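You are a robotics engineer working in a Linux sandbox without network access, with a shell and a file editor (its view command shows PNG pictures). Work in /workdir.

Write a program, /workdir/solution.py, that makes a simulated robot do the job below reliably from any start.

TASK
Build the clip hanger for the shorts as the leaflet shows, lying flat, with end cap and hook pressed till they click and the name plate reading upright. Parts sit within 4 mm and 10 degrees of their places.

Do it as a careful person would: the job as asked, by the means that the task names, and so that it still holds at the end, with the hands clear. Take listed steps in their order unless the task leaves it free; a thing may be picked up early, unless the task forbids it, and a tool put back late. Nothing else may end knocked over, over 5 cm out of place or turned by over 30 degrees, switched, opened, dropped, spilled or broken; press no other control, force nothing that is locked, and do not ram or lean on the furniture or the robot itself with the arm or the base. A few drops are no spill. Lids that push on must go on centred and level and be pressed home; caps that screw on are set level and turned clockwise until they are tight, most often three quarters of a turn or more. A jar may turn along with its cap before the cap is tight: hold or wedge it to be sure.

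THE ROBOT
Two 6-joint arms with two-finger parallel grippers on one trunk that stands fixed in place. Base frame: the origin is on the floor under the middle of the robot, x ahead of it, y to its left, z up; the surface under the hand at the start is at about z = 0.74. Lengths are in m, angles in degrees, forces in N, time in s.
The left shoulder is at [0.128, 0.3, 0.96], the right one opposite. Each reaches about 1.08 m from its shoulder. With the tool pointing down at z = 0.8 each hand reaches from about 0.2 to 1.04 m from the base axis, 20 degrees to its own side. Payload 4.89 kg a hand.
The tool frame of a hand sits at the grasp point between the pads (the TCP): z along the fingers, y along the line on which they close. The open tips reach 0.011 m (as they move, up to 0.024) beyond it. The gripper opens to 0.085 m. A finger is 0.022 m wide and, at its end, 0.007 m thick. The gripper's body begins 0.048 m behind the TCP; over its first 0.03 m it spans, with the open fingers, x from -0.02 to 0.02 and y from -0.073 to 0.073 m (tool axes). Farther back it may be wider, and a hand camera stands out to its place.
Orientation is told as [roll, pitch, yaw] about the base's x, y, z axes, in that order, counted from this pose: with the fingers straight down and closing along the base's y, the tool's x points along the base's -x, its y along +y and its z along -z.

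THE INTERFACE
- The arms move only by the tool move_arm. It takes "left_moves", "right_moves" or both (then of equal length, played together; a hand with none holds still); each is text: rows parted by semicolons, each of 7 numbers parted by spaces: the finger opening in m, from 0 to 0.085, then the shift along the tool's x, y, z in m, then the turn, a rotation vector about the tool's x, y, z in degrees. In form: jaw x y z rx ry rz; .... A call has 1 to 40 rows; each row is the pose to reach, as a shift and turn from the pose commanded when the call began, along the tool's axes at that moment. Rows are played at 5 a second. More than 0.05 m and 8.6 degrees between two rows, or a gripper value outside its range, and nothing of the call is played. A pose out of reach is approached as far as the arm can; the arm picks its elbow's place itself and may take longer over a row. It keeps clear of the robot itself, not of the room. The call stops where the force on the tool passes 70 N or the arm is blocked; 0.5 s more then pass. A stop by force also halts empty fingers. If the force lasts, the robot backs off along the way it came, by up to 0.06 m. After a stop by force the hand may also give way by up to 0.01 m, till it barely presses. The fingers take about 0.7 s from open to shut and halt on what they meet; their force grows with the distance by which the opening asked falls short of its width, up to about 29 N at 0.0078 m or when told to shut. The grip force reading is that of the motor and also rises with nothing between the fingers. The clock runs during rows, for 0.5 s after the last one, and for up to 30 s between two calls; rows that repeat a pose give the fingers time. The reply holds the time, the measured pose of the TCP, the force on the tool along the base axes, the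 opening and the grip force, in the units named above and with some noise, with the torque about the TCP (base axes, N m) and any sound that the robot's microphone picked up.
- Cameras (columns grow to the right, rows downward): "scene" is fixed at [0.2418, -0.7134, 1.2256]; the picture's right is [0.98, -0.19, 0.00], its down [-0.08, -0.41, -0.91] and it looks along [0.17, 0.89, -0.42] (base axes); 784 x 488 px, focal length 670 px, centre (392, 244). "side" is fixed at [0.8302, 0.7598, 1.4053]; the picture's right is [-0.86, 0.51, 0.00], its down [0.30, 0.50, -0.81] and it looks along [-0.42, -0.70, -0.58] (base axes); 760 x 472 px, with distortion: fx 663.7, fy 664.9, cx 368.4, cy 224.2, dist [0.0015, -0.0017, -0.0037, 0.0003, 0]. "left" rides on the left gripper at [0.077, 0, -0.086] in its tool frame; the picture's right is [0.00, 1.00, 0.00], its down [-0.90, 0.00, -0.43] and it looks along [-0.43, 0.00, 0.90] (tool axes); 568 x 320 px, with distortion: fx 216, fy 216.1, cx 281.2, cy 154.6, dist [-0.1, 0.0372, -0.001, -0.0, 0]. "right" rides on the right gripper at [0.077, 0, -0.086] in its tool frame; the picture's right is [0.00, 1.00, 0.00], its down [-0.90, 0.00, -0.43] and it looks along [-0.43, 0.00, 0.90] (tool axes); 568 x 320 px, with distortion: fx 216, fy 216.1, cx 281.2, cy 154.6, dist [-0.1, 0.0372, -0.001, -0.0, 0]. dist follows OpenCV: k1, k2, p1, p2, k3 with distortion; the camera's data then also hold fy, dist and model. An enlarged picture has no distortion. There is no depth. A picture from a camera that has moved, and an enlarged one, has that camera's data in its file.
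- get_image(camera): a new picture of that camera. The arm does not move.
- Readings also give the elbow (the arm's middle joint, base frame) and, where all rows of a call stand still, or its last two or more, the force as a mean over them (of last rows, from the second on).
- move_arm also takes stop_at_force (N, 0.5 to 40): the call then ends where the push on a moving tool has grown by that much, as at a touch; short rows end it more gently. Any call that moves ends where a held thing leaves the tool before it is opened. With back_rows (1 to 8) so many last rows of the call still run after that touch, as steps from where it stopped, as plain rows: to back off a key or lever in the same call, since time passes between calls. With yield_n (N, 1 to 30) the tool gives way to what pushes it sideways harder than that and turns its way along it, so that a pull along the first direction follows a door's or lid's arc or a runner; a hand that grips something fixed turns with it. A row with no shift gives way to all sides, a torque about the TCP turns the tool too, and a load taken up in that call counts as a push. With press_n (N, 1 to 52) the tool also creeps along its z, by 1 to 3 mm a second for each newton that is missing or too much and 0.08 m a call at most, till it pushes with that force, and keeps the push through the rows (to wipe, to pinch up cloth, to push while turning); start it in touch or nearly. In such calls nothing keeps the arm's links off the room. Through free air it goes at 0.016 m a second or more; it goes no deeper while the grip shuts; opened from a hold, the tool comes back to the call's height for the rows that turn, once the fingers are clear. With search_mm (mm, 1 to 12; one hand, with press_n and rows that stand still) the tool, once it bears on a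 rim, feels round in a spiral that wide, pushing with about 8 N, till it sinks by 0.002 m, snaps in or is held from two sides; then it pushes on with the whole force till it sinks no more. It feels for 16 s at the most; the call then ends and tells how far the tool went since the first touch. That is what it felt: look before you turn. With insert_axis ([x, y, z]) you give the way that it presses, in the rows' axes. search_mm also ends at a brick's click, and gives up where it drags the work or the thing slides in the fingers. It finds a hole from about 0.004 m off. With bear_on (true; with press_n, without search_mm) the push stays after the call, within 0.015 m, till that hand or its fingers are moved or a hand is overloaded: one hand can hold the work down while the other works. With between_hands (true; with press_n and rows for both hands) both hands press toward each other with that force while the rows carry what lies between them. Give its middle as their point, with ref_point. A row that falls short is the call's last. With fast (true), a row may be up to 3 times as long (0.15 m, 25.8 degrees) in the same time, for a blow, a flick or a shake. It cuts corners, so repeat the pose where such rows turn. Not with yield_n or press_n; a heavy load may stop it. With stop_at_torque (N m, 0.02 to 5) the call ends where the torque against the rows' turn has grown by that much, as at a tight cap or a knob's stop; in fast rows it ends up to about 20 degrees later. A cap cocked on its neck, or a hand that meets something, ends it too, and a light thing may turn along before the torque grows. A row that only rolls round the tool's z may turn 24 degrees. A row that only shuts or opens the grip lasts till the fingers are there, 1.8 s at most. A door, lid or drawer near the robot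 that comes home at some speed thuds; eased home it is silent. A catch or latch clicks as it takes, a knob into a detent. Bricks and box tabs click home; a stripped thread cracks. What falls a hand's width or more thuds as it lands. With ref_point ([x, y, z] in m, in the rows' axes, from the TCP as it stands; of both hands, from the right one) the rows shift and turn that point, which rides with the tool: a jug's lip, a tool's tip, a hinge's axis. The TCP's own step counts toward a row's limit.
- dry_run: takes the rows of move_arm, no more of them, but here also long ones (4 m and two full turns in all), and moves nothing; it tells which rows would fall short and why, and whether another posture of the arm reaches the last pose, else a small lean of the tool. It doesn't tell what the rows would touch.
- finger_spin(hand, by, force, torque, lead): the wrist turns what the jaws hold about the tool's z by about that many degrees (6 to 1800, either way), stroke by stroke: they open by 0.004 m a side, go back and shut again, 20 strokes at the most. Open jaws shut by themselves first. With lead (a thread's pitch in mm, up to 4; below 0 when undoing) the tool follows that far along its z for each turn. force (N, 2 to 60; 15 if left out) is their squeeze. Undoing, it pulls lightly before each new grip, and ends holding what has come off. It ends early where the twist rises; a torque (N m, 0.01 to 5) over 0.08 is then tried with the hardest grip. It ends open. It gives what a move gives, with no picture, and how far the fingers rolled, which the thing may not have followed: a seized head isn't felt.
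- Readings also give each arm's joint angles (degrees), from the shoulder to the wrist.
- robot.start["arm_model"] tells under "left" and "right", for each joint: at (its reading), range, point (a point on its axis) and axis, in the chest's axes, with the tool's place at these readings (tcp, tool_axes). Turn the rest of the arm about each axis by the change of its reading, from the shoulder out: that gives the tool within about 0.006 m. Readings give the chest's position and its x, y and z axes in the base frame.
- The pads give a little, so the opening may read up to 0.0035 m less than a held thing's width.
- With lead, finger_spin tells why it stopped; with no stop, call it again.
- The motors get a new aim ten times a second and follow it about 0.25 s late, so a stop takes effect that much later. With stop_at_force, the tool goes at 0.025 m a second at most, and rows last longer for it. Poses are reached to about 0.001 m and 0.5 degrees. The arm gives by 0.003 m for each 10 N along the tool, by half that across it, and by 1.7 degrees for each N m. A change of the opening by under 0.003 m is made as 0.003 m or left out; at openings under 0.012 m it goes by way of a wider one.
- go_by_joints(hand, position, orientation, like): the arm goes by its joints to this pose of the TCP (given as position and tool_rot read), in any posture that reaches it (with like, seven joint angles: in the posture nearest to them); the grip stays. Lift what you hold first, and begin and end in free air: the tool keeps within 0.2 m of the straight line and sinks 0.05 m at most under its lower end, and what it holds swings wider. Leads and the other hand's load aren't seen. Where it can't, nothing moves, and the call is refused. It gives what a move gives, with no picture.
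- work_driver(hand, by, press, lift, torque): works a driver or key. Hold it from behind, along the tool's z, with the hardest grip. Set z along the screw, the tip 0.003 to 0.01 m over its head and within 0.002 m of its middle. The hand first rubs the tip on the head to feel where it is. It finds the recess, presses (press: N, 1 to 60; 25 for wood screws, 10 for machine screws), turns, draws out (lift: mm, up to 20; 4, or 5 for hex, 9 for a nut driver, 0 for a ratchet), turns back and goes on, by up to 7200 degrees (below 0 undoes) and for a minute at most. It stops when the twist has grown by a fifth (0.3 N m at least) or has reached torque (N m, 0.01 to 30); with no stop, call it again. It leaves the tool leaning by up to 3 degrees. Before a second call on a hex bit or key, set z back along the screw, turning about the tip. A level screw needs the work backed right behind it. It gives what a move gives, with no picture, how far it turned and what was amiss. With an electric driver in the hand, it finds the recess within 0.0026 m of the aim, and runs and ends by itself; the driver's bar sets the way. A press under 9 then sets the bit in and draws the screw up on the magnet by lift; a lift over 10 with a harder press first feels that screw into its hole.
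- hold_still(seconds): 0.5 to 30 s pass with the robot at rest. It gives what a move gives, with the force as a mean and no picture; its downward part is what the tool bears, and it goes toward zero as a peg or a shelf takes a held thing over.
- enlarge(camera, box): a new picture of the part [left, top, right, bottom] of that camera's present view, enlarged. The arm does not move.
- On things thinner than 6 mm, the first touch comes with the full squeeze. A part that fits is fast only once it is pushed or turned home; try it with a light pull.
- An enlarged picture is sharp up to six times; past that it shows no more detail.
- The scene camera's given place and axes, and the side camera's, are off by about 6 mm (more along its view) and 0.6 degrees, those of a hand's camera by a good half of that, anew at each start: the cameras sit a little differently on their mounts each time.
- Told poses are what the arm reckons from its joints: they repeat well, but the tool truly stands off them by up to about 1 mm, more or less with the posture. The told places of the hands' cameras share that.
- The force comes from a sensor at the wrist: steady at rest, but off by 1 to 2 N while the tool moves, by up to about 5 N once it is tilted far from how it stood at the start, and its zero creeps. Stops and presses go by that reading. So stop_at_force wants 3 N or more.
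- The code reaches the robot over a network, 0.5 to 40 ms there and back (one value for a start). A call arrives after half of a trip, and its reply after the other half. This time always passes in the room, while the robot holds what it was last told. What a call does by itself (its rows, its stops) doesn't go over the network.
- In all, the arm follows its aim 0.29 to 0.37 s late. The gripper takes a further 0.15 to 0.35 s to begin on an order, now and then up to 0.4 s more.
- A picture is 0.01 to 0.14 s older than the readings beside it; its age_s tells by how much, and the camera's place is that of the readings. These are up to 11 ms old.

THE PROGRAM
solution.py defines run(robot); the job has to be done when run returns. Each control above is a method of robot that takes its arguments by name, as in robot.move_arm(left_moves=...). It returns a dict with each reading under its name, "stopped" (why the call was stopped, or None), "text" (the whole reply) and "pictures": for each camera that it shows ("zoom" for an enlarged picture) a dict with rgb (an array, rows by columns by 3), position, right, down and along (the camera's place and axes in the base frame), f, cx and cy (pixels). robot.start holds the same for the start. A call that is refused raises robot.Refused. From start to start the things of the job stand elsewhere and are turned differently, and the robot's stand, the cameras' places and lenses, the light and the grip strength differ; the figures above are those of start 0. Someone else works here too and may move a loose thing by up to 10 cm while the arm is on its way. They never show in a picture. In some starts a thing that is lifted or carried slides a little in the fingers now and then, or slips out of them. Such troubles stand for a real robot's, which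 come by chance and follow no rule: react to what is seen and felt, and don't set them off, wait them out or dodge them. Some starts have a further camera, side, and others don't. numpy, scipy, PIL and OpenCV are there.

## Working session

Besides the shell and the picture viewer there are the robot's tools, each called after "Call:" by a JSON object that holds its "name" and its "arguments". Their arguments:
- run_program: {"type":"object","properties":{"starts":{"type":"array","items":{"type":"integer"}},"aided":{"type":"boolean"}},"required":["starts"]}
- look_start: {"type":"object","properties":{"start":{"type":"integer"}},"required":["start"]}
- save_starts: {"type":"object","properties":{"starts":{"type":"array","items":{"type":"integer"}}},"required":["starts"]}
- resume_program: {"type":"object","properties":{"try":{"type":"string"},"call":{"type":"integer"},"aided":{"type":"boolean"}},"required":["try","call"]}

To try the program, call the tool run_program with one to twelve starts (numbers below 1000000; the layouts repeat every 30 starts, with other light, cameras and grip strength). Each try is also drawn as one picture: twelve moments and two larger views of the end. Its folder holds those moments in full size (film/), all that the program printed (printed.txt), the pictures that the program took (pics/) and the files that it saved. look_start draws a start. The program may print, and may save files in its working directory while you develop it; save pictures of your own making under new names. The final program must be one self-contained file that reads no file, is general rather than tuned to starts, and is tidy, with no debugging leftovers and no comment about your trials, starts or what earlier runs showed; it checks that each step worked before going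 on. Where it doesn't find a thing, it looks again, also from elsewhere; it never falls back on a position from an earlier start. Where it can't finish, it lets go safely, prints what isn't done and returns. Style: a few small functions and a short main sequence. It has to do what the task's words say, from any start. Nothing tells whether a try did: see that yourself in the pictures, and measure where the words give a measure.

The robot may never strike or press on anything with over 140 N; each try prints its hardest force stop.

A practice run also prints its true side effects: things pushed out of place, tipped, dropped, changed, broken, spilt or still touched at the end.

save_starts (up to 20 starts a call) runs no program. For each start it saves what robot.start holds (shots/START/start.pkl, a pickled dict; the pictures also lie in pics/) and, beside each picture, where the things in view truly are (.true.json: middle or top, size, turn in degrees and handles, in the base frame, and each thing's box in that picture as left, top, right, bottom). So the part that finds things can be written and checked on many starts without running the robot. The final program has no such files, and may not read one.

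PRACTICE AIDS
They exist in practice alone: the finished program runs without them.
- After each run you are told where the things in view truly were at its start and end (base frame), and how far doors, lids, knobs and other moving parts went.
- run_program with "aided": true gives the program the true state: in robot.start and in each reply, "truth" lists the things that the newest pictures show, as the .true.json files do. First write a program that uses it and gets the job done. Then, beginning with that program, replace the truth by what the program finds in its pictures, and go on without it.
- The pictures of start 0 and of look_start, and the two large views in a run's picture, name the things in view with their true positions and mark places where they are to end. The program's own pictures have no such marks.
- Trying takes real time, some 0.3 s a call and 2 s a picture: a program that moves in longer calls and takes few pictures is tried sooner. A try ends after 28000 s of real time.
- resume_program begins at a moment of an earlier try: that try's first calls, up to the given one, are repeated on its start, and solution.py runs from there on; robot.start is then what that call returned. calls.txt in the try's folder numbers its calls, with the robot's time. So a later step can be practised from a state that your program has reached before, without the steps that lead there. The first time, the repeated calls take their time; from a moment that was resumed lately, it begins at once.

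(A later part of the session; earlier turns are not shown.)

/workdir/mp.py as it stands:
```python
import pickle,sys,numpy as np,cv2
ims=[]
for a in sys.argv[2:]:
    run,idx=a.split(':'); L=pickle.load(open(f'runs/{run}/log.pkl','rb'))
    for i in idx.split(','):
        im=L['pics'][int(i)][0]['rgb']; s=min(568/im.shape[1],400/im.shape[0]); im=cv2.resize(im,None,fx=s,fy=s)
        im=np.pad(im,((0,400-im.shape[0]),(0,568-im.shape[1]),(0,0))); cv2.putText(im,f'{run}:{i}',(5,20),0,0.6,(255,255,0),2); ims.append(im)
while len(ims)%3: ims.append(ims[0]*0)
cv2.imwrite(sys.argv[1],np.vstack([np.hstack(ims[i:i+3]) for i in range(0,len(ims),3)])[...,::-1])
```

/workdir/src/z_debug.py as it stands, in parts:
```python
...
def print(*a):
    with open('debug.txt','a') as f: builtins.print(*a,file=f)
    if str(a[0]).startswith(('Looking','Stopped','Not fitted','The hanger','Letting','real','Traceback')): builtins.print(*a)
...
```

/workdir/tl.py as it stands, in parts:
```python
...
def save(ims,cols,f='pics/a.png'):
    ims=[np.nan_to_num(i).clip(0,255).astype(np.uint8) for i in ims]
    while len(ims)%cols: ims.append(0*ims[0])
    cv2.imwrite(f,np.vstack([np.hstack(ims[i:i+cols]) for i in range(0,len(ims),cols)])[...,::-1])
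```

View /workdir/runs/033_start123/film.png

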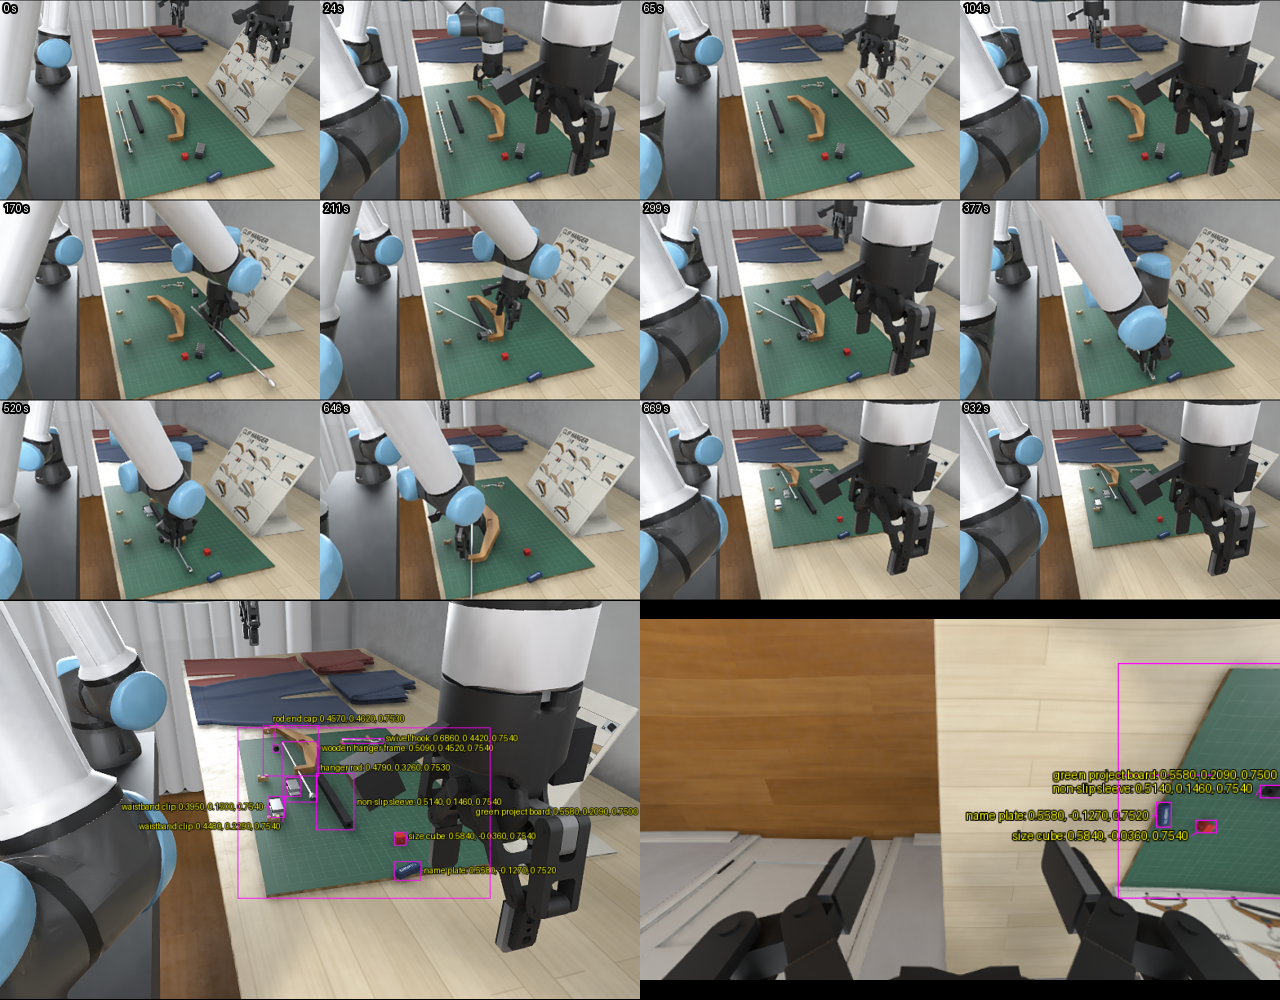

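```bash
cd /workdir && head -150 runs/033_start123/debug.txt | cut -c1-250
```

```text
left mount [-2.33, -1.91, -3.69, 0.36, -0.39, 0.17] mat [480.0, 30.0, 747.11, -0.03, 0.0, 0.0]
right mount [-0.51, -1.6, 2.53, 0.1, 0.02, -0.29] mat [480.0, 30.0, 746.2, 0.08, 0.0, 0.0]
survey  t=46/30
   survey frame 0.92 [490.   30.    0.1]
   survey rod 0.81 [312.   11.8  90.1]
   survey sleeve 0.91 [366.   57.8  90.1]
   survey hook 0.86 [581.6 270.2   0.1]
   survey right clip 0.93 [ 514.3 -197.9   52.6]
   survey left clip 0.89 [647.8 168.2  75.1]
   survey name plate 0.63 [ 508.5 -304.    18.1]
   survey end cap 0.68 [371.6 279.8  67.6]
   survey cube 0.74 [ 458.4 -208.    90.1]
set_in sleeve t=65/60
  find frame (right) pic 17 sc 0.85 ag 1.00 [490.2  30.7 754.2   0.2  -0.   -0. ] 0.86 | true [490.  30. 754.] yaw -90.0 tilt 90 z [746. 762.] | seat err 
  find sleeve (right) pic 18 sc 0.93 ag 1.00 [367.1  60.5 754.2  90.1  -0.    0. ] 0.96 | true [367.  60. 754.] yaw -176.0 tilt 90 z [746. 762.] | seat err 
      t93 right [367.1  60.5 749.2  90.1  -0.    0. ] err [ 0.04 -0.39  2.7   0.11  0.   -0.2 ] F [ 0.1 -0.1  0.2] T [ 0.05 -0.02 -0.02] w 26.0  stopped in row 7 (right hand): the force on the tool changed by as muc
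      t95 right [367.5  60.5 751.9  90.2   0.   -0.2] err [-0.1 -0.   0.1  0.   0.  -0. ] F [-0.1 -0.3  0.2] T [ 0.04 -0.03  0.  ] w 0.0  
Looking again: the right hand missed its grip
survey  t=102/60
   survey frame 0.85 [492.   32.    1.6]
   survey rod 0.85 [312.   13.8  90.1]
   survey sleeve 0.87 [331.9  95.8  90.1]
   survey hook 0.82 [581.6 270.2   0.1]
   survey right clip 0.93 [ 514.3 -197.9   52.6]
   survey left clip 0.91 [649.8 170.3  75.1]
   survey name plate 0.68 [ 508.5 -304.    18.1]
   survey end cap 0.67 [ 371.6  279.8 -112.4]
   survey cube 0.79 [ 458.4 -210.    90.1]
set_in sleeve t=114/109
  find frame (right) pic 23 sc 0.85 ag 1.00 [490.3  30.8 754.2   0.1  -0.    0. ] 0.87 | true [490.  30. 754.] yaw -90.0 tilt 90 z [746. 762.] | seat err 
  find sleeve (right) pic 24 sc 0.94 ag 1.00 [332.9  99.4 754.2  90.6   0.    0. ] 0.96 | true [332.  99. 754.] yaw -179.0 tilt 90 z [746. 762.] | seat err 
lay_aside sleeve t=136/109
  find sleeve (right) pic 25 sc 0.95 ag 1.00 [332.8  99.6 754.2  90.6  -0.    0. ] 0.98 | true [332.  99. 754.] yaw -179.0 tilt 90 z [746. 762.] | seat err 
      t145 right [332.3 144.6 749.2  90.6  -0.    0. ] err [ 0.19 -0.06 -0.2  -0.14 -0.2   0.3 ] F [-0.3 -0.1  0.8] T [ 0.02 -0.03 -0.01] w 26.0  
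      t146 right [332.3 144.6 749.2  90.6  -0.    0. ] err [ 0.43 -0.17 -0.1  -0.14 -0.3   0.3 ] F [0.1 1.1 1.9] T [-0.3  0.   0. ] w 15.1  
      t155 right [590.3 -94.4 748.6  90.    0.    0. ] err [ 0.5  -0.73  0.8   0.2   0.   -0.2 ] F [-0.3 -0.2 -0.1] T [ 0.14 -0.03  0.04] w 15.1  
  find sleeve (right) pic 26 sc 0.80 ag 1.00 [ 591.1 -139.3  754.2   90.2    0.     0. ] 0.91 | true [ 590. -139.  754.] yaw -163.0 tilt 90 z [746. 762.] | seat err 
      t167 right [ 591.1 -139.3  749.2   90.2    0.     0. ] err [-0.23 -0.16 -0.2   0.02  0.2  -0.1 ] F [-0.5  0.4  0.6] T [-0.08 -0.07  0.01] w 26.0  
      t169 right [ 591.1 -139.3  749.2   90.2    0.     0. ] err [-0.18  0.14 -0.1   0.02  0.1  -0.1 ] F [0.2 0.  0.5] T [ 0.   -0.01  0.03] w 15.1  
      t176 right [450.3  30.5 756.1  90.1  -0.   -0. ] err [ 0.38  0.12 -0.   -0.04  0.    0.  ] F [-0.2 -0.1 -0.2] T [ 0.1  -0.02  0.  ] w 15.1  
      t177 right [450.3  30.5 748.6  90.1  -0.   -0. ] err [ 0.44 -0.18  0.7  -0.04  0.1   0.  ] F [-0.1 -0.1 -0.4] T [ 0.08 -0.02  0.  ] w 15.1  
  find sleeve (right) pic 27 sc 0.86 ag 1.00 [450.4  30.9 754.2  90.1   0.    0. ] 0.93 | true [450.  31. 754.] yaw -178.0 tilt 90 z [746. 762.] | seat err [ 0.2 -0.1 -0. ]
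set_in right clip t=184/109
  find frame (right) pic 28 sc 0.83 ag 1.00 [490.3  30.  754.2  -0.   -0.   -0. ] 0.87 | true [490.  30. 754.] yaw -90.0 tilt 90 z [746. 762.] | seat err 
  find right clip (right) pic 29 sc 0.92 ag 0.77 [ 510.9 -196.5  754.2   51.1   -0.     0. ] 0.90 | true [ 510. -197.  754.] yaw -39.0 tilt 0 z [746. 762.] | seat err 
      t194 right [ 500.2 -209.7  749.2   51.1   -0.     0. ] err [ 0.04  0.09 -0.3  -0.29  0.   -0.1 ] F [-0.1  0.1  0.8] T [-0.01 -0.02  0.  ] w 31.6  
      t196 right [ 500.2 -209.7  749.2   51.1   -0.     0. ] err [ 0.09  0.13 -0.2   0.21 -0.1  -0.  ] F [0.  0.4 1.2] T [-0.05  0.02  0.  ] w 22.1  
      t202 right [423.3 -92.9 756.   -0.   -0.   -0. ] err [ 0.65 -0.05  8.2  -0.17 -0.1   0.  ] F [ 0.   0.2 -0.2] T [-0.02  0.01 -0.01] w 22.1  stopped in row 5 (right hand): the force on the tool changed by as muc
      t205 right [422.5 -92.9 756.   -0.   -0.   -0. ] err [-0.56 -0.11  0.4   0.33  0.4   0.1 ] F [0.  0.1 0.1] T [-0.01  0.03  0.01] w 22.1  
      t207 right [422.5 -92.9 748.5  -0.   -0.   -0. ] err [-0.15 -0.15  0.4   0.33 -0.1   0.  ] F [0.  0.2 1. ] T [-0.05 -0.05 -0.01] w 22.1  
  find right clip (right) pic 30 sc 0.83 ag 0.72 [439.4 -93.2 754.2   0.1  -0.    0. ] 0.89 | true [438. -94. 754.] yaw -90.0 tilt 0 z [746. 762.] | seat err [-0.8 -0.2  0.2]
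set_in left clip t=211/109
  find frame (left) pic 31 sc 0.89 ag 1.00 [489.7  29.4 755.1  -0.   -0.   -0. ] 0.93 | true [490.  30. 754.] yaw -90.0 tilt 90 z [746. 762.] | seat err 
  find left clip (left) pic 32 sc 0.97 ag 0.69 [650.8 168.1 755.1  74.8  -0.   -0. ] 0.97 | true [650. 167. 754.] yaw -15.0 tilt 0 z [746. 762.] | seat err 
      t228 left [646.3 151.7 750.1  74.8  -0.   -0. ] err [-0.28  0.4  -0.31  0.31  0.    0.1 ] F [ 0.6 -0.2  0.4] T [0.04 0.08 0.02] w 31.9  
      t229 left [646.3 151.7 750.1  74.8  -0.   -0. ] err [-0.28  0.4  -0.21  0.31  0.    0.1 ] F [ 0.2 -0.2  0.6] T [0.03 0.02 0.02] w 22.1  
      t237 left [422.5 152.4 756.9  -0.   -0.   -0. ] err [ 0.27  0.35  0.4   0.11 -0.1   0.  ] F [ 0.3 -0.2  0. ] T [0.04 0.03 0.01] w 22.1  
      t238 left [422.5 152.4 749.4  -0.   -0.   -0. ] err [-0.17  0.85  0.4  -0.39  0.    0.  ] F [ 0.5 -0.6  0.3] T [0.11 0.05 0.01] w 22.1  stopped in row 4 (left hand): the force on the tool changed by as much
  find left clip (left) pic 33 sc 0.98 ag 0.71 [439.2 153.1 755.1  -0.6  -0.    0. ] 0.97 | true [439. 153. 754.] yaw -91.0 tilt 0 z [746. 762.] | seat err [-0.6  0.7 -0.6]
lay_aside cube t=215/243
  find cube (right) pic 34 sc 0.94 ag 1.00 [ 461.  -209.5  754.2   90.    -0.     0. ] 1.00 | true [ 460. -210.  754.] yaw -90.0 tilt 90 z [746. 762.] | seat err 
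      t260 right [ 457.  -209.5  749.2   -0.     0.     0. ] err [ 0.4  -0.61 -0.2  -0.26  0.2  -0.  ] F [0.  0.  0.9] T [0.   0.01 0.01] w 26.3  
      t261 right [ 457.  -209.5  749.2   -0.     0.     0. ] err [ 0.5   0.09 -0.4  -0.26  0.2  -0.  ] F [-0.1 -0.1  0.8] T [0.01 0.   0.  ] w 16.0  
      t269 right [ 530.4 -206.4  748.3  -90.     0.     0. ] err [-0.13  0.35  0.5   0.2   0.    0.  ] F [ 0.3 -0.1  1. ] T [0.   0.05 0.01] w 16.0  
thread rod t=271/247
  find frame (right) pic 36 sc 0.93 ag 1.00 [490.3  30.7 754.2   0.2  -0.   -0. ] 0.86 | true [490.  30. 754.] yaw -90.0 tilt 90 z [746. 762.] | seat err 
  find sleeve (right) pic 37 sc 0.86 ag 1.00 [450.3  31.2 754.2  90.1  -0.    0. ] 0.95 | true [450.  31. 754.] yaw 174.0 tilt 90 z [746. 762.] | seat err [ 0.6  0.  -0.2]
  find right clip (right) pic 38 sc 0.78 ag 0.72 [439.2 -93.5 754.2   0.2  -0.    0. ] 0.89 | true [438. -94. 754.] yaw -90.0 tilt 0 z [746. 762.] | seat err [-1.5 -1.  -0.1]
  find left clip (right) pic 39 sc 0.97 ag 0.70 [439.2 154.1 754.2  -0.5  -0.    0. ] 0.96 | true [439. 153. 754.] yaw -91.0 tilt 0 z [746. 762.] | seat err [-0.6  0.6 -0.7]
  find rod (right) pic 40 sc 0.01 ag 0.08 [318.   30.9 759.2 -87.2   0.   -0. ] 0.03 [318.5  31.  753.4 -86.6  -0.   -0. ] 0.04 | true [379.  40. 759.] yaw 31.0 tilt 94 z [739. 780.] | seat err 
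Looking again: the rod is not where it was
survey  t=294/247
   survey frame 0.61 [490.   28.    0.1]
   survey rod 0.63 [357.9  81.8 117.9]
   survey hook 0.85 [581.6 270.2   0.1]
   survey name plate 0.62 [ 506.5 -304.  -161.9]
   survey end cap 0.73 [371.6 279.8 -67.4]
   survey cube 0.78 [ 530.4 -209.9   90.1]
thread rod t=307/302
  find frame (right) pic 46 sc 0.94 ag 1.00 [490.1  30.6 754.2   0.2  -0.   -0. ] 0.86 | true [490.  30. 754.] yaw -90.0 tilt 90 z [746. 762.] | seat err 
  find sleeve (right) pic 47 sc 0.88 ag 1.00 [450.3  31.4 754.2  90.1  -0.    0. ] 0.96 | true [450.  31. 754.] yaw 174.0 tilt 90 z [746. 762.] | seat err [ 1.  -0.2 -0.1]
  find right clip (right) pic 48 sc 0.84 ag 0.73 [439.3 -92.9 754.2   0.2  -0.   -0. ] 0.92 | true [438. -94. 754.] yaw -90.0 tilt 0 z [746. 762.] | seat err [-1.2 -0.3 -0.1]
  find left clip (right) pic 49 sc 0.97 ag 0.72 [439.4 153.9 754.2  -0.4  -0.    0. ] 0.97 | true [439. 153. 754.] yaw -91.0 tilt 0 z [746. 762.] | seat err [-0.3  0.5 -0.6]
  find rod (right) pic 50 sc 0.59 ag 0.71 [364.9  70.2 759.2 116.4   0.   -0. ] 0.50 [361.9  75.  756.9 117.5   3.7  -0. ] 0.71 | true [379.  40. 759.] yaw 31.0 tilt 94 z [739. 780.] | seat err 
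      t341 right [383.7  33.1 754.5 117.5   3.7  -0. ] err [-0.72  0.05  0.13 -0.17 -0.1   0.14] F [-0.1 -0.2  0.7] T [ 0.02 -0.02  0.  ] w 21.6  
      t342 right [383.7  33.1 754.5 117.5   3.7  -0. ] err [-0.72  0.05  0.03 -0.17 -0.1   0.14] F [0.  0.  0.7] T [0.01 0.01 0.01] w 5.9  
      t351 left [469.6 174.5 777.1   0.2  -0.   -0. ] err [-0.1  -0.23  0.39 -0.01  0.   -0.1 ] F [ 0.1 -0.2 -0.1] T [0.03 0.04 0.01] w 0.0  
      t353 left [469.6 174.5 765.2   0.2  -0.   -0. ] err [-0.1  -0.13 -0.   -0.01  0.   -0.1 ] F [ 0.2 -0.5  0.6] T [0.08 0.04 0.03] w 0.0  
      t354 left [469.6 174.4 765.2   0.2  -0.   -0. ] err [-0.27  0.15 -3.1  -0.01  0.    0.03] F [-1.8  0.5 11.5] T [0.11 0.12 0.02] w 0.0  
      t358 right [ 451.5 -345.8  748.7   90.2    0.    -0. ] err [-0.24 -0.27  0.57  0.29  0.1  -0.2 ] F [-0.2  0.2 -0.4] T [-0.03 -0.02 -0.01] w 5.9  
      t368 right [ 450.8 -141.8  749.9   90.2    0.    -0. ] err [ 0.18 -0.25 -0.43 -0.21 -0.2   0.2 ] F [ 0.  -1.  -1.5] T [-0.02  0.02 -0.01] w 5.9  
      t374 right [ 451.2 -257.6  748.7   90.2    0.    -0. ] err [ 0.08 -0.13  0.6   0.29 -0.   -0.3 ] F [ 0.  -0.1  0.7] T [ 0.01  0.01 -0.01] w 24.1  
      t376 right [ 451.2 -257.6  748.7   90.2    0.    -0. ] err [ 0.08 -0.13  0.2   0.19 -0.   -0.3 ] F [0.7 0.1 2.6] T [ 0.01  0.02 -0.11] w 5.9  
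Looking again: the right hand missed its grip
survey  t=386/382
   survey frame 0.88 [492.   30.    0.1]
   survey rod 0.40 [ 450.2 -132.    88.8]
   survey hook 0.90 [583.6 270.2   0.1]
   survey name plate 0.64 [ 508.5 -304.    18.1]
   survey end cap 0.68 [ 371.6  279.8 -112.4]
   survey cube 0.78 [ 530.4 -209.9   90.1]
thread rod t=398/393
  find frame (right) pic 56 sc 0.96 ag 1.00 [490.6  30.6 754.2   0.2  -0.   -0. ] 0.87 | true [490.  30. 754.] yaw -90.0 tilt 90 z [746. 762.] | seat err 
  find sleeve (right) pic 57 sc 0.65 ag 1.00 [450.7  32.2 754.2  90.2  -0.    0. ] 0.98 | true [450.  32. 754.] yaw -102.0 tilt 90 z [746. 762.] | seat err [ 1.8 -0.1 -0. ]
  find right clip (right) pic 58 sc 0.88 ag 0.75 [441.5 -90.4 754.2   0.5  -0.    0. ] 0.97 | true [441. -91. 754.] yaw -90.0 tilt 0 z [746. 762.] | seat err [0.4 2.2 0.3]
  find left clip (right) pic 59 sc 0.97 ag 0.73 [439.3 154.7 754.2   0.2  -0.    0. ] 0.97 | true [439. 154. 754.] yaw -90.0 tilt 0 z [746. 762.] | seat err [-0.9  1.3 -0. ]
  find rod (right) pic 60 sc 0.41 ag 0.59 [ 452.7 -128.4  759.2   89.9   -0.    -0. ] 0.29 [ 451.1 -134.2  753.5   89.9   -0.2   -0. ] 0.49 | true [ 450. -134.  753.] yaw 0.0 tilt 90 z [743. 764.] | seat err 
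      t431 right [ 451.  -181.2  747.8   89.9   -0.2   -0. ] err [-0.21 -0.36  0.16  0.08 -0.01 -0.1 ] F [ 0.  -0.2  0.9] T [ 0.03 -0.01 -0.02] w 21.6  
      t433 right [ 451.  -181.2  747.8   89.9   -0.2   -0. ] err [-0.17 -0.26  0.16  0.08 -0.11 -0.1 ] F [ 0.1 -0.2  1.3] T [ 0.04  0.01 -0.02] w 5.9  
      t440 left [470.1 174.5 777.1   0.2  -0.   -0. ] err [-0.15  0.04  0.19 -0.03  0.   -0.1 ] F [ 0.  -0.3  0.7] T [0.04 0.01 0.01] w 0.0  
      t441 left [470.1 174.5 765.2   0.2  -0.   -0. ] err [-0.35  0.05  0.5  -0.13  0.   -0.1 ] F [ 0.1 -0.5  1. ] T [0.07 0.02 0.02] w 0.0  
      t443 left [469.9 174.5 765.4   0.2  -0.   -0. ] err [ -0.15  -0.06 -19.15  -0.09   0.    -0.07] F [-0.2 -0.4  1.8] T [0.09 0.   0.02] w 0.0  
      t446 right [ 452.1 -345.2  748.9   90.2    0.    -0. ] err [ 0.08  0.52  0.33  0.17 -0.1   0.3 ] F [-0.2 -0.3  0.2] T [ 0.03 -0.04  0.  ] w 5.9  
      t456 right [ 451.3 -141.2  750.1   90.2    0.    -0. ] err [-12.71   0.26  -0.97   0.27   0.1   -0.2 ] F [ 0.2 -0.8 -0.3] T [ 0.06 -0.02 -0.03] w 5.9  stopped in row 40 (right hand): the force on the tool changed by as mu
      t459 right [ 451.3 -141.2  750.1   89.7    0.    -0. ] err [-12.11  -0.04  -0.27  -0.33   0.1    0.3 ] F [ 0.1  0.2 -1. ] T [-0.11  0.02 -0.01] w 5.9  stopped in row 3 (right hand): the force on the tool changed by as muc
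      t462 right [ 451.3 -141.2  750.1   90.2   -0.5   -0. ] err [-12.12  -0.32  -0.06   0.17  -0.1   -0.4 ] F [ 0. -1. -1.] T [-0.07 -0.02 -0.01] w 5.9  stopped in row 3 (right hand): the force on the tool changed by as muc
      t465 right [ 451.3 -141.2  750.1   90.2    0.5   -0. ] err [-11.93   0.67  -0.57  -0.23  -0.1    0.3 ] F [-0.1 -1.3 -1. ] T [-0.08 -0.03 -0.04] w 5.9  stopped in row 3 (right hand): the force on the tool changed by as muc
      t469 right [ 451.3 -141.2  750.1   90.7    0.    -0. ] err [-12.05   0.02   0.13   0.27   0.2   -0.3 ] F [ 0.  -1.1 -1.3] T [-0.08 -0.01 -0.03] w 5.9  stopped in row 3 (right hand): the force on the tool changed by as muc
      t472 right [ 451.3 -141.2  750.1   89.7   -0.5   -0. ] err [-11.64  -0.12  -0.16  -0.33   0.2    0.1 ] F [-0.1 -1.  -1. ] T [-0.09 -0.02 -0.03] w 5.9  stopped in row 3 (right hand): the force on the tool changed by as muc
      t475 right [ 451.3 -141.2  750.1   89.7    0.5   -0. ] err [-11.65  -0.58   0.13   0.17  -0.3    0.2 ] F [-0.1  0.  -0.8] T [-0.07 -0.02 -0.02] w 5.9  stopped in row 3 (right hand): the force on the tool changed by as muc
      t478 right [ 451.3 -141.2  750.1   90.7   -0.5   -0. ] err [-11.4    0.14  -0.47   0.07   0.1    0.  ] F [-0.4 -1.8 -0.9] T [-0.05 -0.05 -0.03] w 5.9  stopped in row 3 (right hand): the force on the tool changed by as muc
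      t481 right [ 451.3 -141.2  750.1   90.7    0.5   -0. ] err [-11.07   0.17  -0.06   0.07  -0.     0.1 ] F [-0.1 -1.3 -0.8] T [-0.01  0.01 -0.02] w 5.9  stopped in row 3 (right hand): the force on the tool changed by as muc
      t484 right [ 451.3 -141.2  750.1   89.2    0.    -0. ] err [-10.85   0.25  -0.07  -0.03   0.2    0.  ] F [-0.5 -1.3 -0.6] T [-0.04 -0.04 -0.02] w 5.9  stopped in row 3 (right hand): the force on the tool changed by as muc
      t488 right [ 451.3 -141.2  750.1   90.2   -1.    -0. ] err [-10.81  -0.1    0.53  -0.13  -0.3   -0.1 ] F [ 0.  -0.9 -0.8] T [-0.08 -0.01 -0.02] w 5.9  stopped in row 3 (right hand): the force on the tool changed by as muc
      t491 right [ 451.3 -141.2  750.1   90.2    1.    -0. ] err [-11.01   0.24  -0.25  -0.13   0.3    0.  ] F [-0.3 -1.8 -0.6] T [ 0.02 -0.02 -0.03] w 5.9  stopped in row 3 (right hand): the force on the tool changed by as muc
      t494 right [ 451.3 -141.2  750.1   91.2    0.    -0. ] err [-11.09   0.73  -0.47   0.27   0.1    0.  ] F [-0.1 -1.8 -1. ] T [-0.13  0.02 -0.03] w 5.9  stopped in row 3 (right hand): the force on the tool changed by as muc
      t497 right [ 451.3 -141.2  750.1   89.2   -0.5   -0. ] err [-10.7   -0.61   0.33  -0.23  -0.1    0.1 ] F [-0.2 -1.5 -0.9] T [-0.13  0.01 -0.03] w 5.9  stopped in row 3 (right hand): the force on the tool changed by as muc
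      t500 right [ 451.3 -141.2  750.1   89.2    0.5   -0. ] err [-10.71  -0.13  -0.46   0.27   0.1   -0.2 ] F [ 0.  -0.8 -0.8] T [-0.06  0.01 -0.01] w 5.9  stopped in row 3 (right hand): the force on the tool changed by as muc
      t503 right [ 451.3 -141.2  750.1   89.7   -1.    -0. ] err [-10.76   0.01   0.13  -0.23  -0.2    0.4 ] F [-0.1 -0.7  0. ] T [-0.13  0.05 -0.06] w 5.9  stopped in row 3 (right hand): the force on the tool changed by as muc
      t506 right [ 451.3 -141.2  750.1   89.7    1.    -0. ] err [-11.01  -0.36  -0.05   0.07   0.3   -0.  ] F [ 0.5 -1.9 -0.7] T [ 0.07  0.09 -0.06] w 5.6  stopped in row 3 (right hand): the force on the tool changed by as muc
      t510 right [ 451.3 -141.2  750.1   90.7   -1.    -0. ] err [-11.05   0.15  -0.17  -0.13  -0.    -0.2 ] F [-0.4 -0.6  0. ] T [-0.23  0.03 -0.07] w 5.6  stopped in row 3 (right hand): the force on the tool changed by as muc
      t513 right [ 451.3 -141.2  750.1   90.7    1.    -0. ] err [-11.39   0.76  -0.26  -0.13  -0.2    0.3 ] F [ 0.1 -1.1 -0.5] T [ 0.02  0.04 -0.01] w 5.6  stopped in row 3 (right hand): the force on the tool changed by as muc
      t516 right [ 451.3 -141.2  750.1   91.2   -0.5   -0. ] err [-10.99  -0.03   0.03   0.07   0.3    0.1 ] F [-0.3 -1.7 -1.2] T [-0.11 -0.01 -0.02] w 5.6  stopped in row 3 (right hand): the force on the tool changed by as muc
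      t519 right [ 451.3 -141.2  750.1   91.2    0.5   -0. ] err [-11.37  -0.28  -0.76  -0.03  -0.    -0.5 ] F [-0.2 -1.1 -0.8] T [-0.07 -0.01 -0.02] w 5.6  stopped in row 3 (right hand): the force on the tool changed by as muc
Looking again: the part does not go in
      t534 right [ 451.1 -181.3  755.9   89.9   -0.2   -0. ] err [ 0.44 -0.06  8.01  0.35 -0.38  0.23] F [0.5 0.3 0.8] T [ 0.01 -0.02 -0.04] w 5.6  stopped in row 5 (right hand): the force on the tool changed by as muc
survey  t=540/529
   survey frame 0.89 [494.    8.   -1.4]
   survey rod 0.54 [ 456.2 -136.    88.8]
   survey sleeve 0.80 [444.   13.9  90.1]
   survey hook 0.82 [583.6 270.2   0.1]
   survey right clip 0.92 [415.9  81.9 -82.4]
   survey right clip -0.06 [ 437.4  -84.4 -179.5]
   survey left clip 0.76 [ 440.2 -114.1    7.6]
   survey left clip 0.00 [441.3 152.7   0.2]
   survey name plate 0.65 [ 510.5 -304.  -161.9]
   survey end cap 0.70 [371.6 279.8  67.6]
   survey cube 0.81 [ 530.4 -211.9   90.1]
lay_aside right clip t=553/548
  find right clip (right) pic 66 sc 0.77 ag 0.65 [ 441.  -114.6  754.2   -0.4    0.    -0. ] 0.77 | true [ 440. -115.  754.] yaw -91.0 tilt 0 z [746. 762.] | seat err 
```

```bash
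cd /workdir && sed -n 150,330p runs/033_start123/debug.txt | grep -v "   survey" | cut -c1-230; python3 mp.py pics/m123.png 033_start123:24,25,26,27,40,50,60; ls runs/033_start123/film
```

```text
  find right clip (right) pic 66 sc 0.77 ag 0.65 [ 441.  -114.6  754.2   -0.4    0.    -0. ] 0.77 | true [ 440. -115.  754.] yaw -91.0 tilt 0 z [746. 762.] | seat err 
      t574 right [ 419.2 -114.4  749.2   -0.4    0.    -0. ] err [-0.24 -0.6   0.3  -0.06  0.1   0.2 ] F [-0.3  0.5  0.9] T [-0.06 -0.05 -0.01] w 32.8  
      t576 right [ 419.2 -114.4  749.2   -0.4    0.    -0. ] err [-0.24 -0.5   0.3  -0.06  0.1   0.2 ] F [-0.3  0.6  1. ] T [-0.04 -0.05  0.01] w 22.1  
      t583 right [ 360.3 -128.2  749.   -90.     0.     0. ] err [-0.1   0.12 13.5   0.   -0.2   0.2 ] F [-0.4  0.6  1.6] T [-0.07 -0.04 -0.03] w 22.1  stopped in row 8 (right hand): the force on the tool changed by as muc
lay_aside left clip t=585/548
  find left clip (right) pic 67 sc 0.82 ag 0.79 [417.4  81.  754.2 -87.3  -0.    0. ] 0.97 | true [417.  80. 754.] yaw -177.0 tilt 0 z [746. 762.] | seat err 
      t593 right [417.4  81.  749.2   2.7  -0.   -0. ] err [ 0.04 -0.03 -0.3  -0.22  0.2   0.  ] F [-0.1  0.2  0.9] T [-0.04  0.    0.  ] w 68.0  
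      t595 right [417.4  81.  749.2   2.7  -0.   -0. ] err [-0.23 -0.22  0.4   0.18  0.1   0.  ] F [0.  0.  0.7] T [ 0.   -0.01 -0.02] w 58.0  
      t601 right [369.7  49.8 749.1   0.    0.    0. ] err [0.06 0.   0.2  0.2  0.   0.1 ] F [-0.4  0.1  0.9] T [-0.01 -0.06  0.01] w 58.0  
lay_aside rod t=603/548
  find rod (right) pic 68 sc 0.02 ag 0.10 [ 456.5 -147.5  775.2   89.9   -0.    -0. ] 0.01 [ 455.1 -141.2  776.5   89.7   -1.    -0. ] 0.01 | true [ 366. -190.  756.] yaw -23.0 tilt 87 z [738. 773.] | seat err 
Looking again: the rod is not where it was
survey  t=612/548
lay_aside right clip t=625/620
  find right clip (right) pic 74 sc 0.95 ag 0.81 [ 358.8 -151.3  754.2  -98.7   -0.     0. ] 0.97 | true [ 358. -152.  754.] yaw 171.0 tilt 0 z [746. 762.] | seat err 
      t644 right [ 353.9 -150.5  749.2  -20.7   -0.    -0. ] err [ 0.27 -0.1   0.3  -0.29 -0.2   0.  ] F [-0.4 -0.2  0.7] T [ 0.04 -0.06  0.  ] w 68.3  
      t646 right [ 353.9 -150.5  749.2  -20.7   -0.    -0. ] err [ 0.35  0.34  0.7   0.01 -0.2   0.2 ] F [-1.  -0.3  3.6] T [ 0.07 -0.09  0.  ] w 61.3  
      t652 right [315.4 -30.3 749.4 -12.    0.    0. ] err [ 0.24  0.28  0.7  -0.1   0.2  -0.  ] F [ 0.1 -0.2  1.2] T [ 0.03 -0.02 -0.03] w 61.3  stopped in row 12 (right hand): the force on the tool changed by as mu
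lay_aside rod t=655/620
  find rod (right) pic 75 sc 0.52 ag 0.77 [ 368.7 -166.3  775.2   74.9   -0.     0. ] 0.36 [ 366.6 -173.1  775.3   75.5   -2.8    0.1] 0.39 | true [ 366. -191.  756.] yaw -23.0 tilt 87 z [738. 773.] | seat err 
      t666 right [ 355.5 -216.1  763.2   75.5   -2.8    0.1] err [-0.16 -0.   -0.25  0.09  0.06 -0.04] F [-0.3 -0.3  0.8] T [ 0.06 -0.04 -0.01] w 22.1  
      t668 right [ 355.5 -216.1  763.2   75.5   -2.8    0.1] err [-0.17 -0.   -0.35  0.09  0.06 -0.04] F [-0.4 -0.3  0.8] T [ 0.06 -0.05 -0.01] w 0.0  
Looking again: the right hand missed its grip
survey  t=673/620
lay_aside rod t=686/681
  find rod (right) pic 81 sc 0.52 ag 0.66 [ 368.6 -166.5  775.2   74.8    0.     0. ] 0.38 [ 370.6 -166.1  768.7   74.1    2.6    0.1] 0.50 | true [ 366. -191.  756.] yaw -23.0 tilt 87 z [738. 773.] | seat err 
Looking again: the rod is not where it was
survey  t=708/681
lay_aside rod t=721/716
  find rod (right) pic 87 sc 0.51 ag 0.78 [ 368.5 -166.2  775.2   74.8   -0.     0. ] 0.38 [ 366.7 -172.2  776.    75.5   -2.7    0.1] 0.41 | true [ 366. -191.  756.] yaw -23.0 tilt 87 z [738. 773.] | seat err 
      t742 right [ 369.6 -160.9  766.5   75.5   -2.7    0.1] err [ 0.52 -0.24 -0.15 -0.01  0.05 -0.04] F [-0.2 -0.3  1.1] T [ 0.05 -0.02 -0.01] w 22.4  
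      t744 right [ 369.6 -160.9  766.5   75.5   -2.7    0.1] err [-0.44 -0.08  0.1  -0.01  0.05 -0.04] F [ 0.  -0.1  0.8] T [0.03 0.   0.  ] w 0.0  
Looking again: the right hand missed its grip
survey  t=749/716
lay_aside rod t=762/757
  find rod (right) pic 93 sc 0.54 ag 0.75 [ 368.1 -166.5  775.2   74.8   -0.     0. ] 0.37 [ 367.6 -168.5  775.    75.    -0.7    0.1] 0.38 | true [ 366. -191.  756.] yaw -23.0 tilt 87 z [738. 773.] | seat err 
Looking again: the rod is not where it was
survey  t=782/757
lay_aside rod t=795/790
  find rod (right) pic 99 sc 0.61 ag 0.82 [ 369.3 -179.8  759.2   74.8   -0.     0. ] 0.50 [ 367.1 -192.   755.2   75.7   -3.    -0.1] 0.86 | true [ 366. -191.  756.] yaw -23.0 tilt 87 z [738. 773.] | seat err 
      t820 right [ 356.2 -235.   742.8   75.7   -3.    -0.1] err [-0.2  -0.88  4.13  0.21  0.23 -0.01] F [-0.3  0.   1.1] T [ 0.01 -0.05  0.  ] w 21.6  stopped in row 8 (right hand): the force on the tool changed by as muc
      t822 right [ 356.9 -235.7  746.9   75.9   -2.8   -0.1] err [-0.08 -0.02  0.3  -0.    0.    0.  ] F [ 0.  -0.3  1.8] T [ 0.03  0.05 -0.01] w 5.9  
   AUDIT t829 right [479.6 284.7 783.6  90.    0.    0. ] err [-2.5  0.1  0.2 -1.9  0.4  0. ] F [-0.8 -7.2 -1.1] T [-0.27 -0.02 -1.  ] {} lay_aside/reach | 't: 829.2\nleft_position: [0.4208, 0.4995, 1.0247]\nleft_tool_rot: [0.2, 0
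      t830 right [479.6 284.7 753.1  90.    0.    0. ] err [-1.82  1.32 28.26 -2.    0.   -0.1 ] F [-0.3  0.1 -1.4] T [ 0.   -0.02  0.05] w 5.6  stopped in row 3 (right hand): the force on the tool changed by as muc
set_in sleeve t=832/790
  find frame (right) pic 101 sc 0.02 ag 1.00 [409.9 -51.  754.2  -3.7   0.    0. ] 0.03 | true [509. 452. 754.] yaw -86.0 tilt 90 z [746. 762.] | seat err 
Looking again: the frame is not where it was
   AUDIT t840 right [ 420. -500. 1000.    0.    0.    0.] err [ 1.4  0.4  3.  -0.1  0.3  0. ] F [0.  0.4 0.6] T [-0.04  0.   -0.02] {'jaw': 85} travel/reach | 't: 839.8\nleft_position: [0.4208, 0.4995, 1.0246]\nleft_tool_rot: [0.2
survey  t=840/790
lay_aside hook t=852/848
  find hook (left) pic 106 sc 0.75 ag 1.00 [684.1 442.7 757.1 -13.4   0.   -0. ] 0.68 [684.7 442.  754.8 -13.9   3.   -9. ] 0.82 | true [686. 441. 754.] yaw -103.0 tilt 93 z [742. 766.] | seat err 
      t878 left [673.2 443.7 748.5 -13.9   3.   -9. ] err [-0.08 -0.1   0.61  0.23 -0.06 -0.05] F [-0.9 -0.4  1.4] T [ 0.1  -0.11  0.04] w 21.3  stopped in row 7 (left hand): the force on the tool changed by as much
      t880 left [673.1 443.7 749.1 -13.7   3.   -9. ] err [ 0. -0. -0.  0.  0.  0.] F [-0.8 -0.9  1. ] T [ 0.12 -0.09  0.02] w 10.1  
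Looking again: the left hand missed its grip
survey  t=869/885
lay_aside hook t=898/893
  find hook (left) pic 112 sc 0.74 ag 1.00 [684.  442.7 757.1 -13.1   0.    0. ] 0.62 [684.7 442.  754.6 -13.6   2.8  -8.8] 0.83 | true [686. 441. 754.] yaw -103.0 tilt 93 z [742. 766.] | seat err 
      t925 left [673.2 443.7 748.3 -13.6   2.8  -8.8] err [ 0.39  0.18  0.7   0.19 -0.06  0.13] F [-1.3 -0.7  2.2] T [ 0.1  -0.14  0.03] w 21.6  stopped in row 7 (left hand): the force on the tool changed by as much
      t927 left [673.6 443.8 748.9 -13.4   2.8  -8.7] err [ 0.02 -0.11  0.09 -0.    0.    0.  ] F [-0.8 -0.4  1.8] T [ 0.09 -0.1   0.03] w 10.1  
Looking again: the left hand missed its grip
Not fitted: sleeve, right clip, left clip, rod, end cap, cube, hook, name plate
real 1550 moves 353 pics 114
00_0s.png
01_24s.png
02_65s.png
03_104s.png
04_170s.png
05_211s.png
06_299s.png
07_377s.png
08_520s.png
09_646s.png
10_869s.png
11_932s.png
```

View /workdir/pics/m123.png

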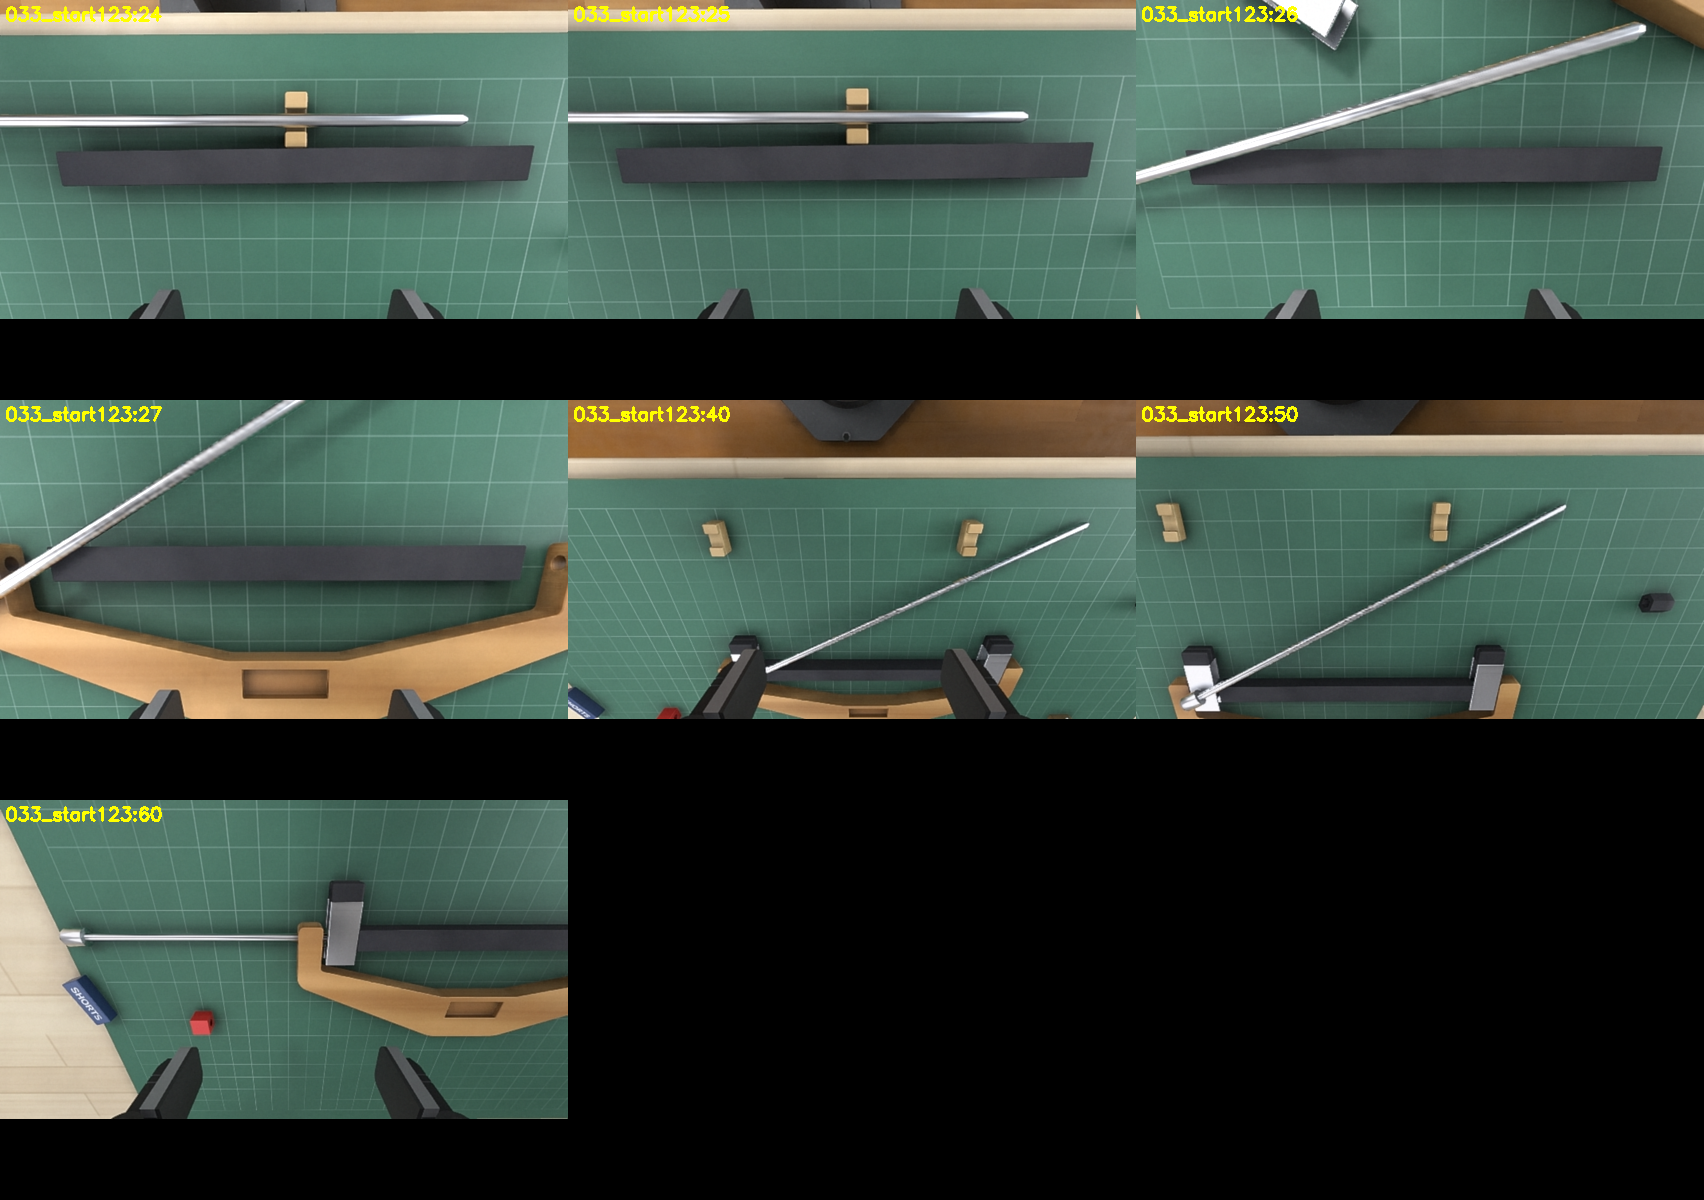

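```bash
cd /workdir && awk '$2>135 && $2<160' runs/033_start123/calls.txt; cat mp.py; sed -n 1,32p src/t_drop.py
```

```text
62 136.5 s move_arm
63 136.5 s enlarge
64 136.9 s dry_run
65 138.2 s move_arm
66 138.2 s enlarge
67 139.1 s dry_run
68 142.7 s move_arm
69 144.7 s move_arm
70 146.2 s move_arm
71 147.4 s move_arm
72 151.8 s move_arm
73 154.8 s move_arm
74 156.4 s move_arm
75 157.5 s move_arm
import pickle,sys,numpy as np,cv2
ims=[]
for a in sys.argv[2:]:
    run,idx=a.split(':'); L=pickle.load(open(f'runs/{run}/log.pkl','rb'))
    for i in idx.split(','):
        im=L['pics'][int(i)][0]['rgb']; s=min(568/im.shape[1],400/im.shape[0]); im=cv2.resize(im,None,fx=s,fy=s)
        im=np.pad(im,((0,400-im.shape[0]),(0,568-im.shape[1]),(0,0))); cv2.putText(im,f'{run}:{i}',(5,20),0,0.6,(255,255,0),2); ims.append(im)
while len(ims)%3: ims.append(ims[0]*0)
cv2.imwrite(sys.argv[1],np.vstack([np.hstack(ims[i:i+3]) for i in range(0,len(ims),3)])[...,::-1])

# ---- practice harness: lets go of parts on the way
P={'rod':0.5,'hook':0.3,'end cap':0.2,'name plate':0.5,'cube':0.3,'right clip':0.8,'left clip':0.8,'sleeve':0.3}
SKIP=[]
SEED=2
DROP={}
_fetch=fetch
def fetch(bench,arm,part):
    r=_fetch(bench,arm,part)
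    if part.name in DROP: arm.drop=DROP.pop(part.name); arm.dropname=part.name
    return r
_travel=Arm.travel
def travel(self,goal,**k):
    f=getattr(self,'drop',None)
    if f is not None and self.held:
        self.drop=None; self.rise()
        path=self.path(self.above(goal),5)
        self.reach(path[min(len(path)-1,int(f*len(path)))],rest=0)
        held=self.held; self.held=0
        print(f'DROP {self.dropname} at {f:.2f} {numbers(self.pose)}'); builtins.print('drop',self.dropname)
        self.move(self.pose,jaw=held+8,rest=3); self.held=held; self.jaw=0
    return _travel(self,goal,**k)
Arm.travel=travel
_run2=run
def run(robot):
    T={t['name']:t for t in robot.start['truth']}
    c=np.round(np.array(T['name plate']['centre'][:2])*1000) if 'name plate' in T else np.array([1,1])
    rng=np.random.default_rng([SEED,*np.abs(c).astype(int)])
    if not any(np.abs(c-s).max()<3 for s in SKIP):
        for n,p in P.items():
            if rng.random()<p: DROP[n]=rng.uniform(0.55,1)
    _run2(robot)
```

```bash
cd /workdir && cat > solution.py <<'EOF'
import numpy as np
from PIL import Image
def run(robot):
    def show(r,tag):
        print(tag,r['right_position'],r['right_width'],'F',r['right_force'],'T',r['right_torque'])
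        p=robot.get_image(camera='right')
        Image.fromarray(p['pictures']['right']['rgb']).save(f'z{tag}.png')
        print([(t['name'],t['centre'],t['yaw'],t['tilt']) for t in p['truth'] if t['name'] in ('hanger rod','non-slip sleeve')])
    show(robot.start,0)
    show(robot.move_arm(right_moves=";".join(f"0.026 0 0 {0.0045*k:.4f} 0 0 0" for k in range(1,7))+";0.026 0 0 0.027 0 0 0",stop_at_force=5),1)
    show(robot.move_arm(right_moves="0 0 0 0 0 0 0;0 0 0 0 0 0 0;0 0 0 0 0 0 0;0 0 0 0 0 0 0"),2)
    show(robot.move_arm(right_moves="0 0 0 -0.015 0 0 0;0 0 0 -0.03 0 0 0;0 0 0 -0.03 0 0 0"),3)
EOF
```

```text
(no output)
```

Call:
{"name": "resume_program", "arguments": {"try": "033_start123", "call": 68, "aided": true}}

```text
start 123: the program ran to its end; ended at 148 s after 7 calls; force stops 0; side effects: hanger sleeve is still touched; hanger rod is still touched; picture: runs/034_start123/film.png
truly, at the start (base frame, m): waistband clip middle [0.65, 0.167, 0.754], turned -15.0 degrees; waistband clip middle [0.513, -0.199, 0.754], turned -33.0 degrees; non-slip sleeve middle [0.367, 0.06, 0.754], turned -176.0 degrees; hanger rod middle [0.312, 0.01, 0.759], turned -180.0 degrees; size cube middle [0.46, -0.21, 0.754], turned -90.0 degrees; name plate middle [0.507, -0.305, 0.752], turned 16.0 degrees; rod end cap middle [0.372, 0.28, 0.753], turned 90.0 degrees; swivel hook middle [0.584, 0.27, 0.756], turned -90.0 degrees; clip hanger leaflet middle [0.825, 0.029, 0.873], turned -94.0 degrees; wooden hanger frame middle [0.49, 0.03, 0.754], turned -90.0 degrees; green project board middle [0.482, 0.03, 0.75], turned -90.0 degrees
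truly, at the end (base frame, m): waistband clip middle [0.65, 0.167, 0.754], turned -15.0 degrees; waistband clip middle [0.513, -0.199, 0.754], turned -33.0 degrees; non-slip sleeve middle [0.333, 0.099, 0.784], turned -80.0 degrees; hanger rod middle [0.326, 0.011, 0.797], turned 9.0 degrees; size cube middle [0.46, -0.21, 0.754], turned -90.0 degrees; name plate middle [0.507, -0.305, 0.752], turned 17.0 degrees; rod end cap middle [0.372, 0.28, 0.753], turned 90.0 degrees; swivel hook middle [0.584, 0.27, 0.756], turned -90.0 degrees; green project board middle [0.482, 0.03, 0.75], turned -90.0 degrees; wooden hanger frame middle [0.49, 0.03, 0.754], turned -90.0 degrees
0 [0.3321, 0.1448, 0.8001] 0.026 F [0.4, -0.3, 0.2] T [0.03, 0.06, 0.0]
[('non-slip sleeve', [0.332, 0.099, 0.754], -179.0, 90), ('hanger rod', [0.312, 0.011, 0.759], -180.0, 90)]
1 [0.3325, 0.1449, 0.7733] 0.026 F [1.3, 0.5, 1.3] T [-0.02, 0.0, -0.01]
[('non-slip sleeve', [0.333, 0.099, 0.754], -114.0, 90), ('hanger rod', [0.326, 0.012, 0.766], 10.0, 94)]
2 [0.3324, 0.1449, 0.7732] 0.0151 F [-0.8, 0.2, 4.7] T [-0.84, -0.04, -0.09]
[('non-slip sleeve', [0.333, 0.099, 0.754], -125.0, 90), ('hanger rod', [0.326, 0.012, 0.767], 9.0, 85)]
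3 [0.3325, 0.145, 0.803] 0.0151 F [0.3, 0.3, -1.3] T [0.11, 0.04, 0.0]
[('non-slip sleeve', [0.333, 0.099, 0.784], -80.0, 90), ('hanger rod', [0.326, 0.011, 0.797], 9.0, 82)]
```

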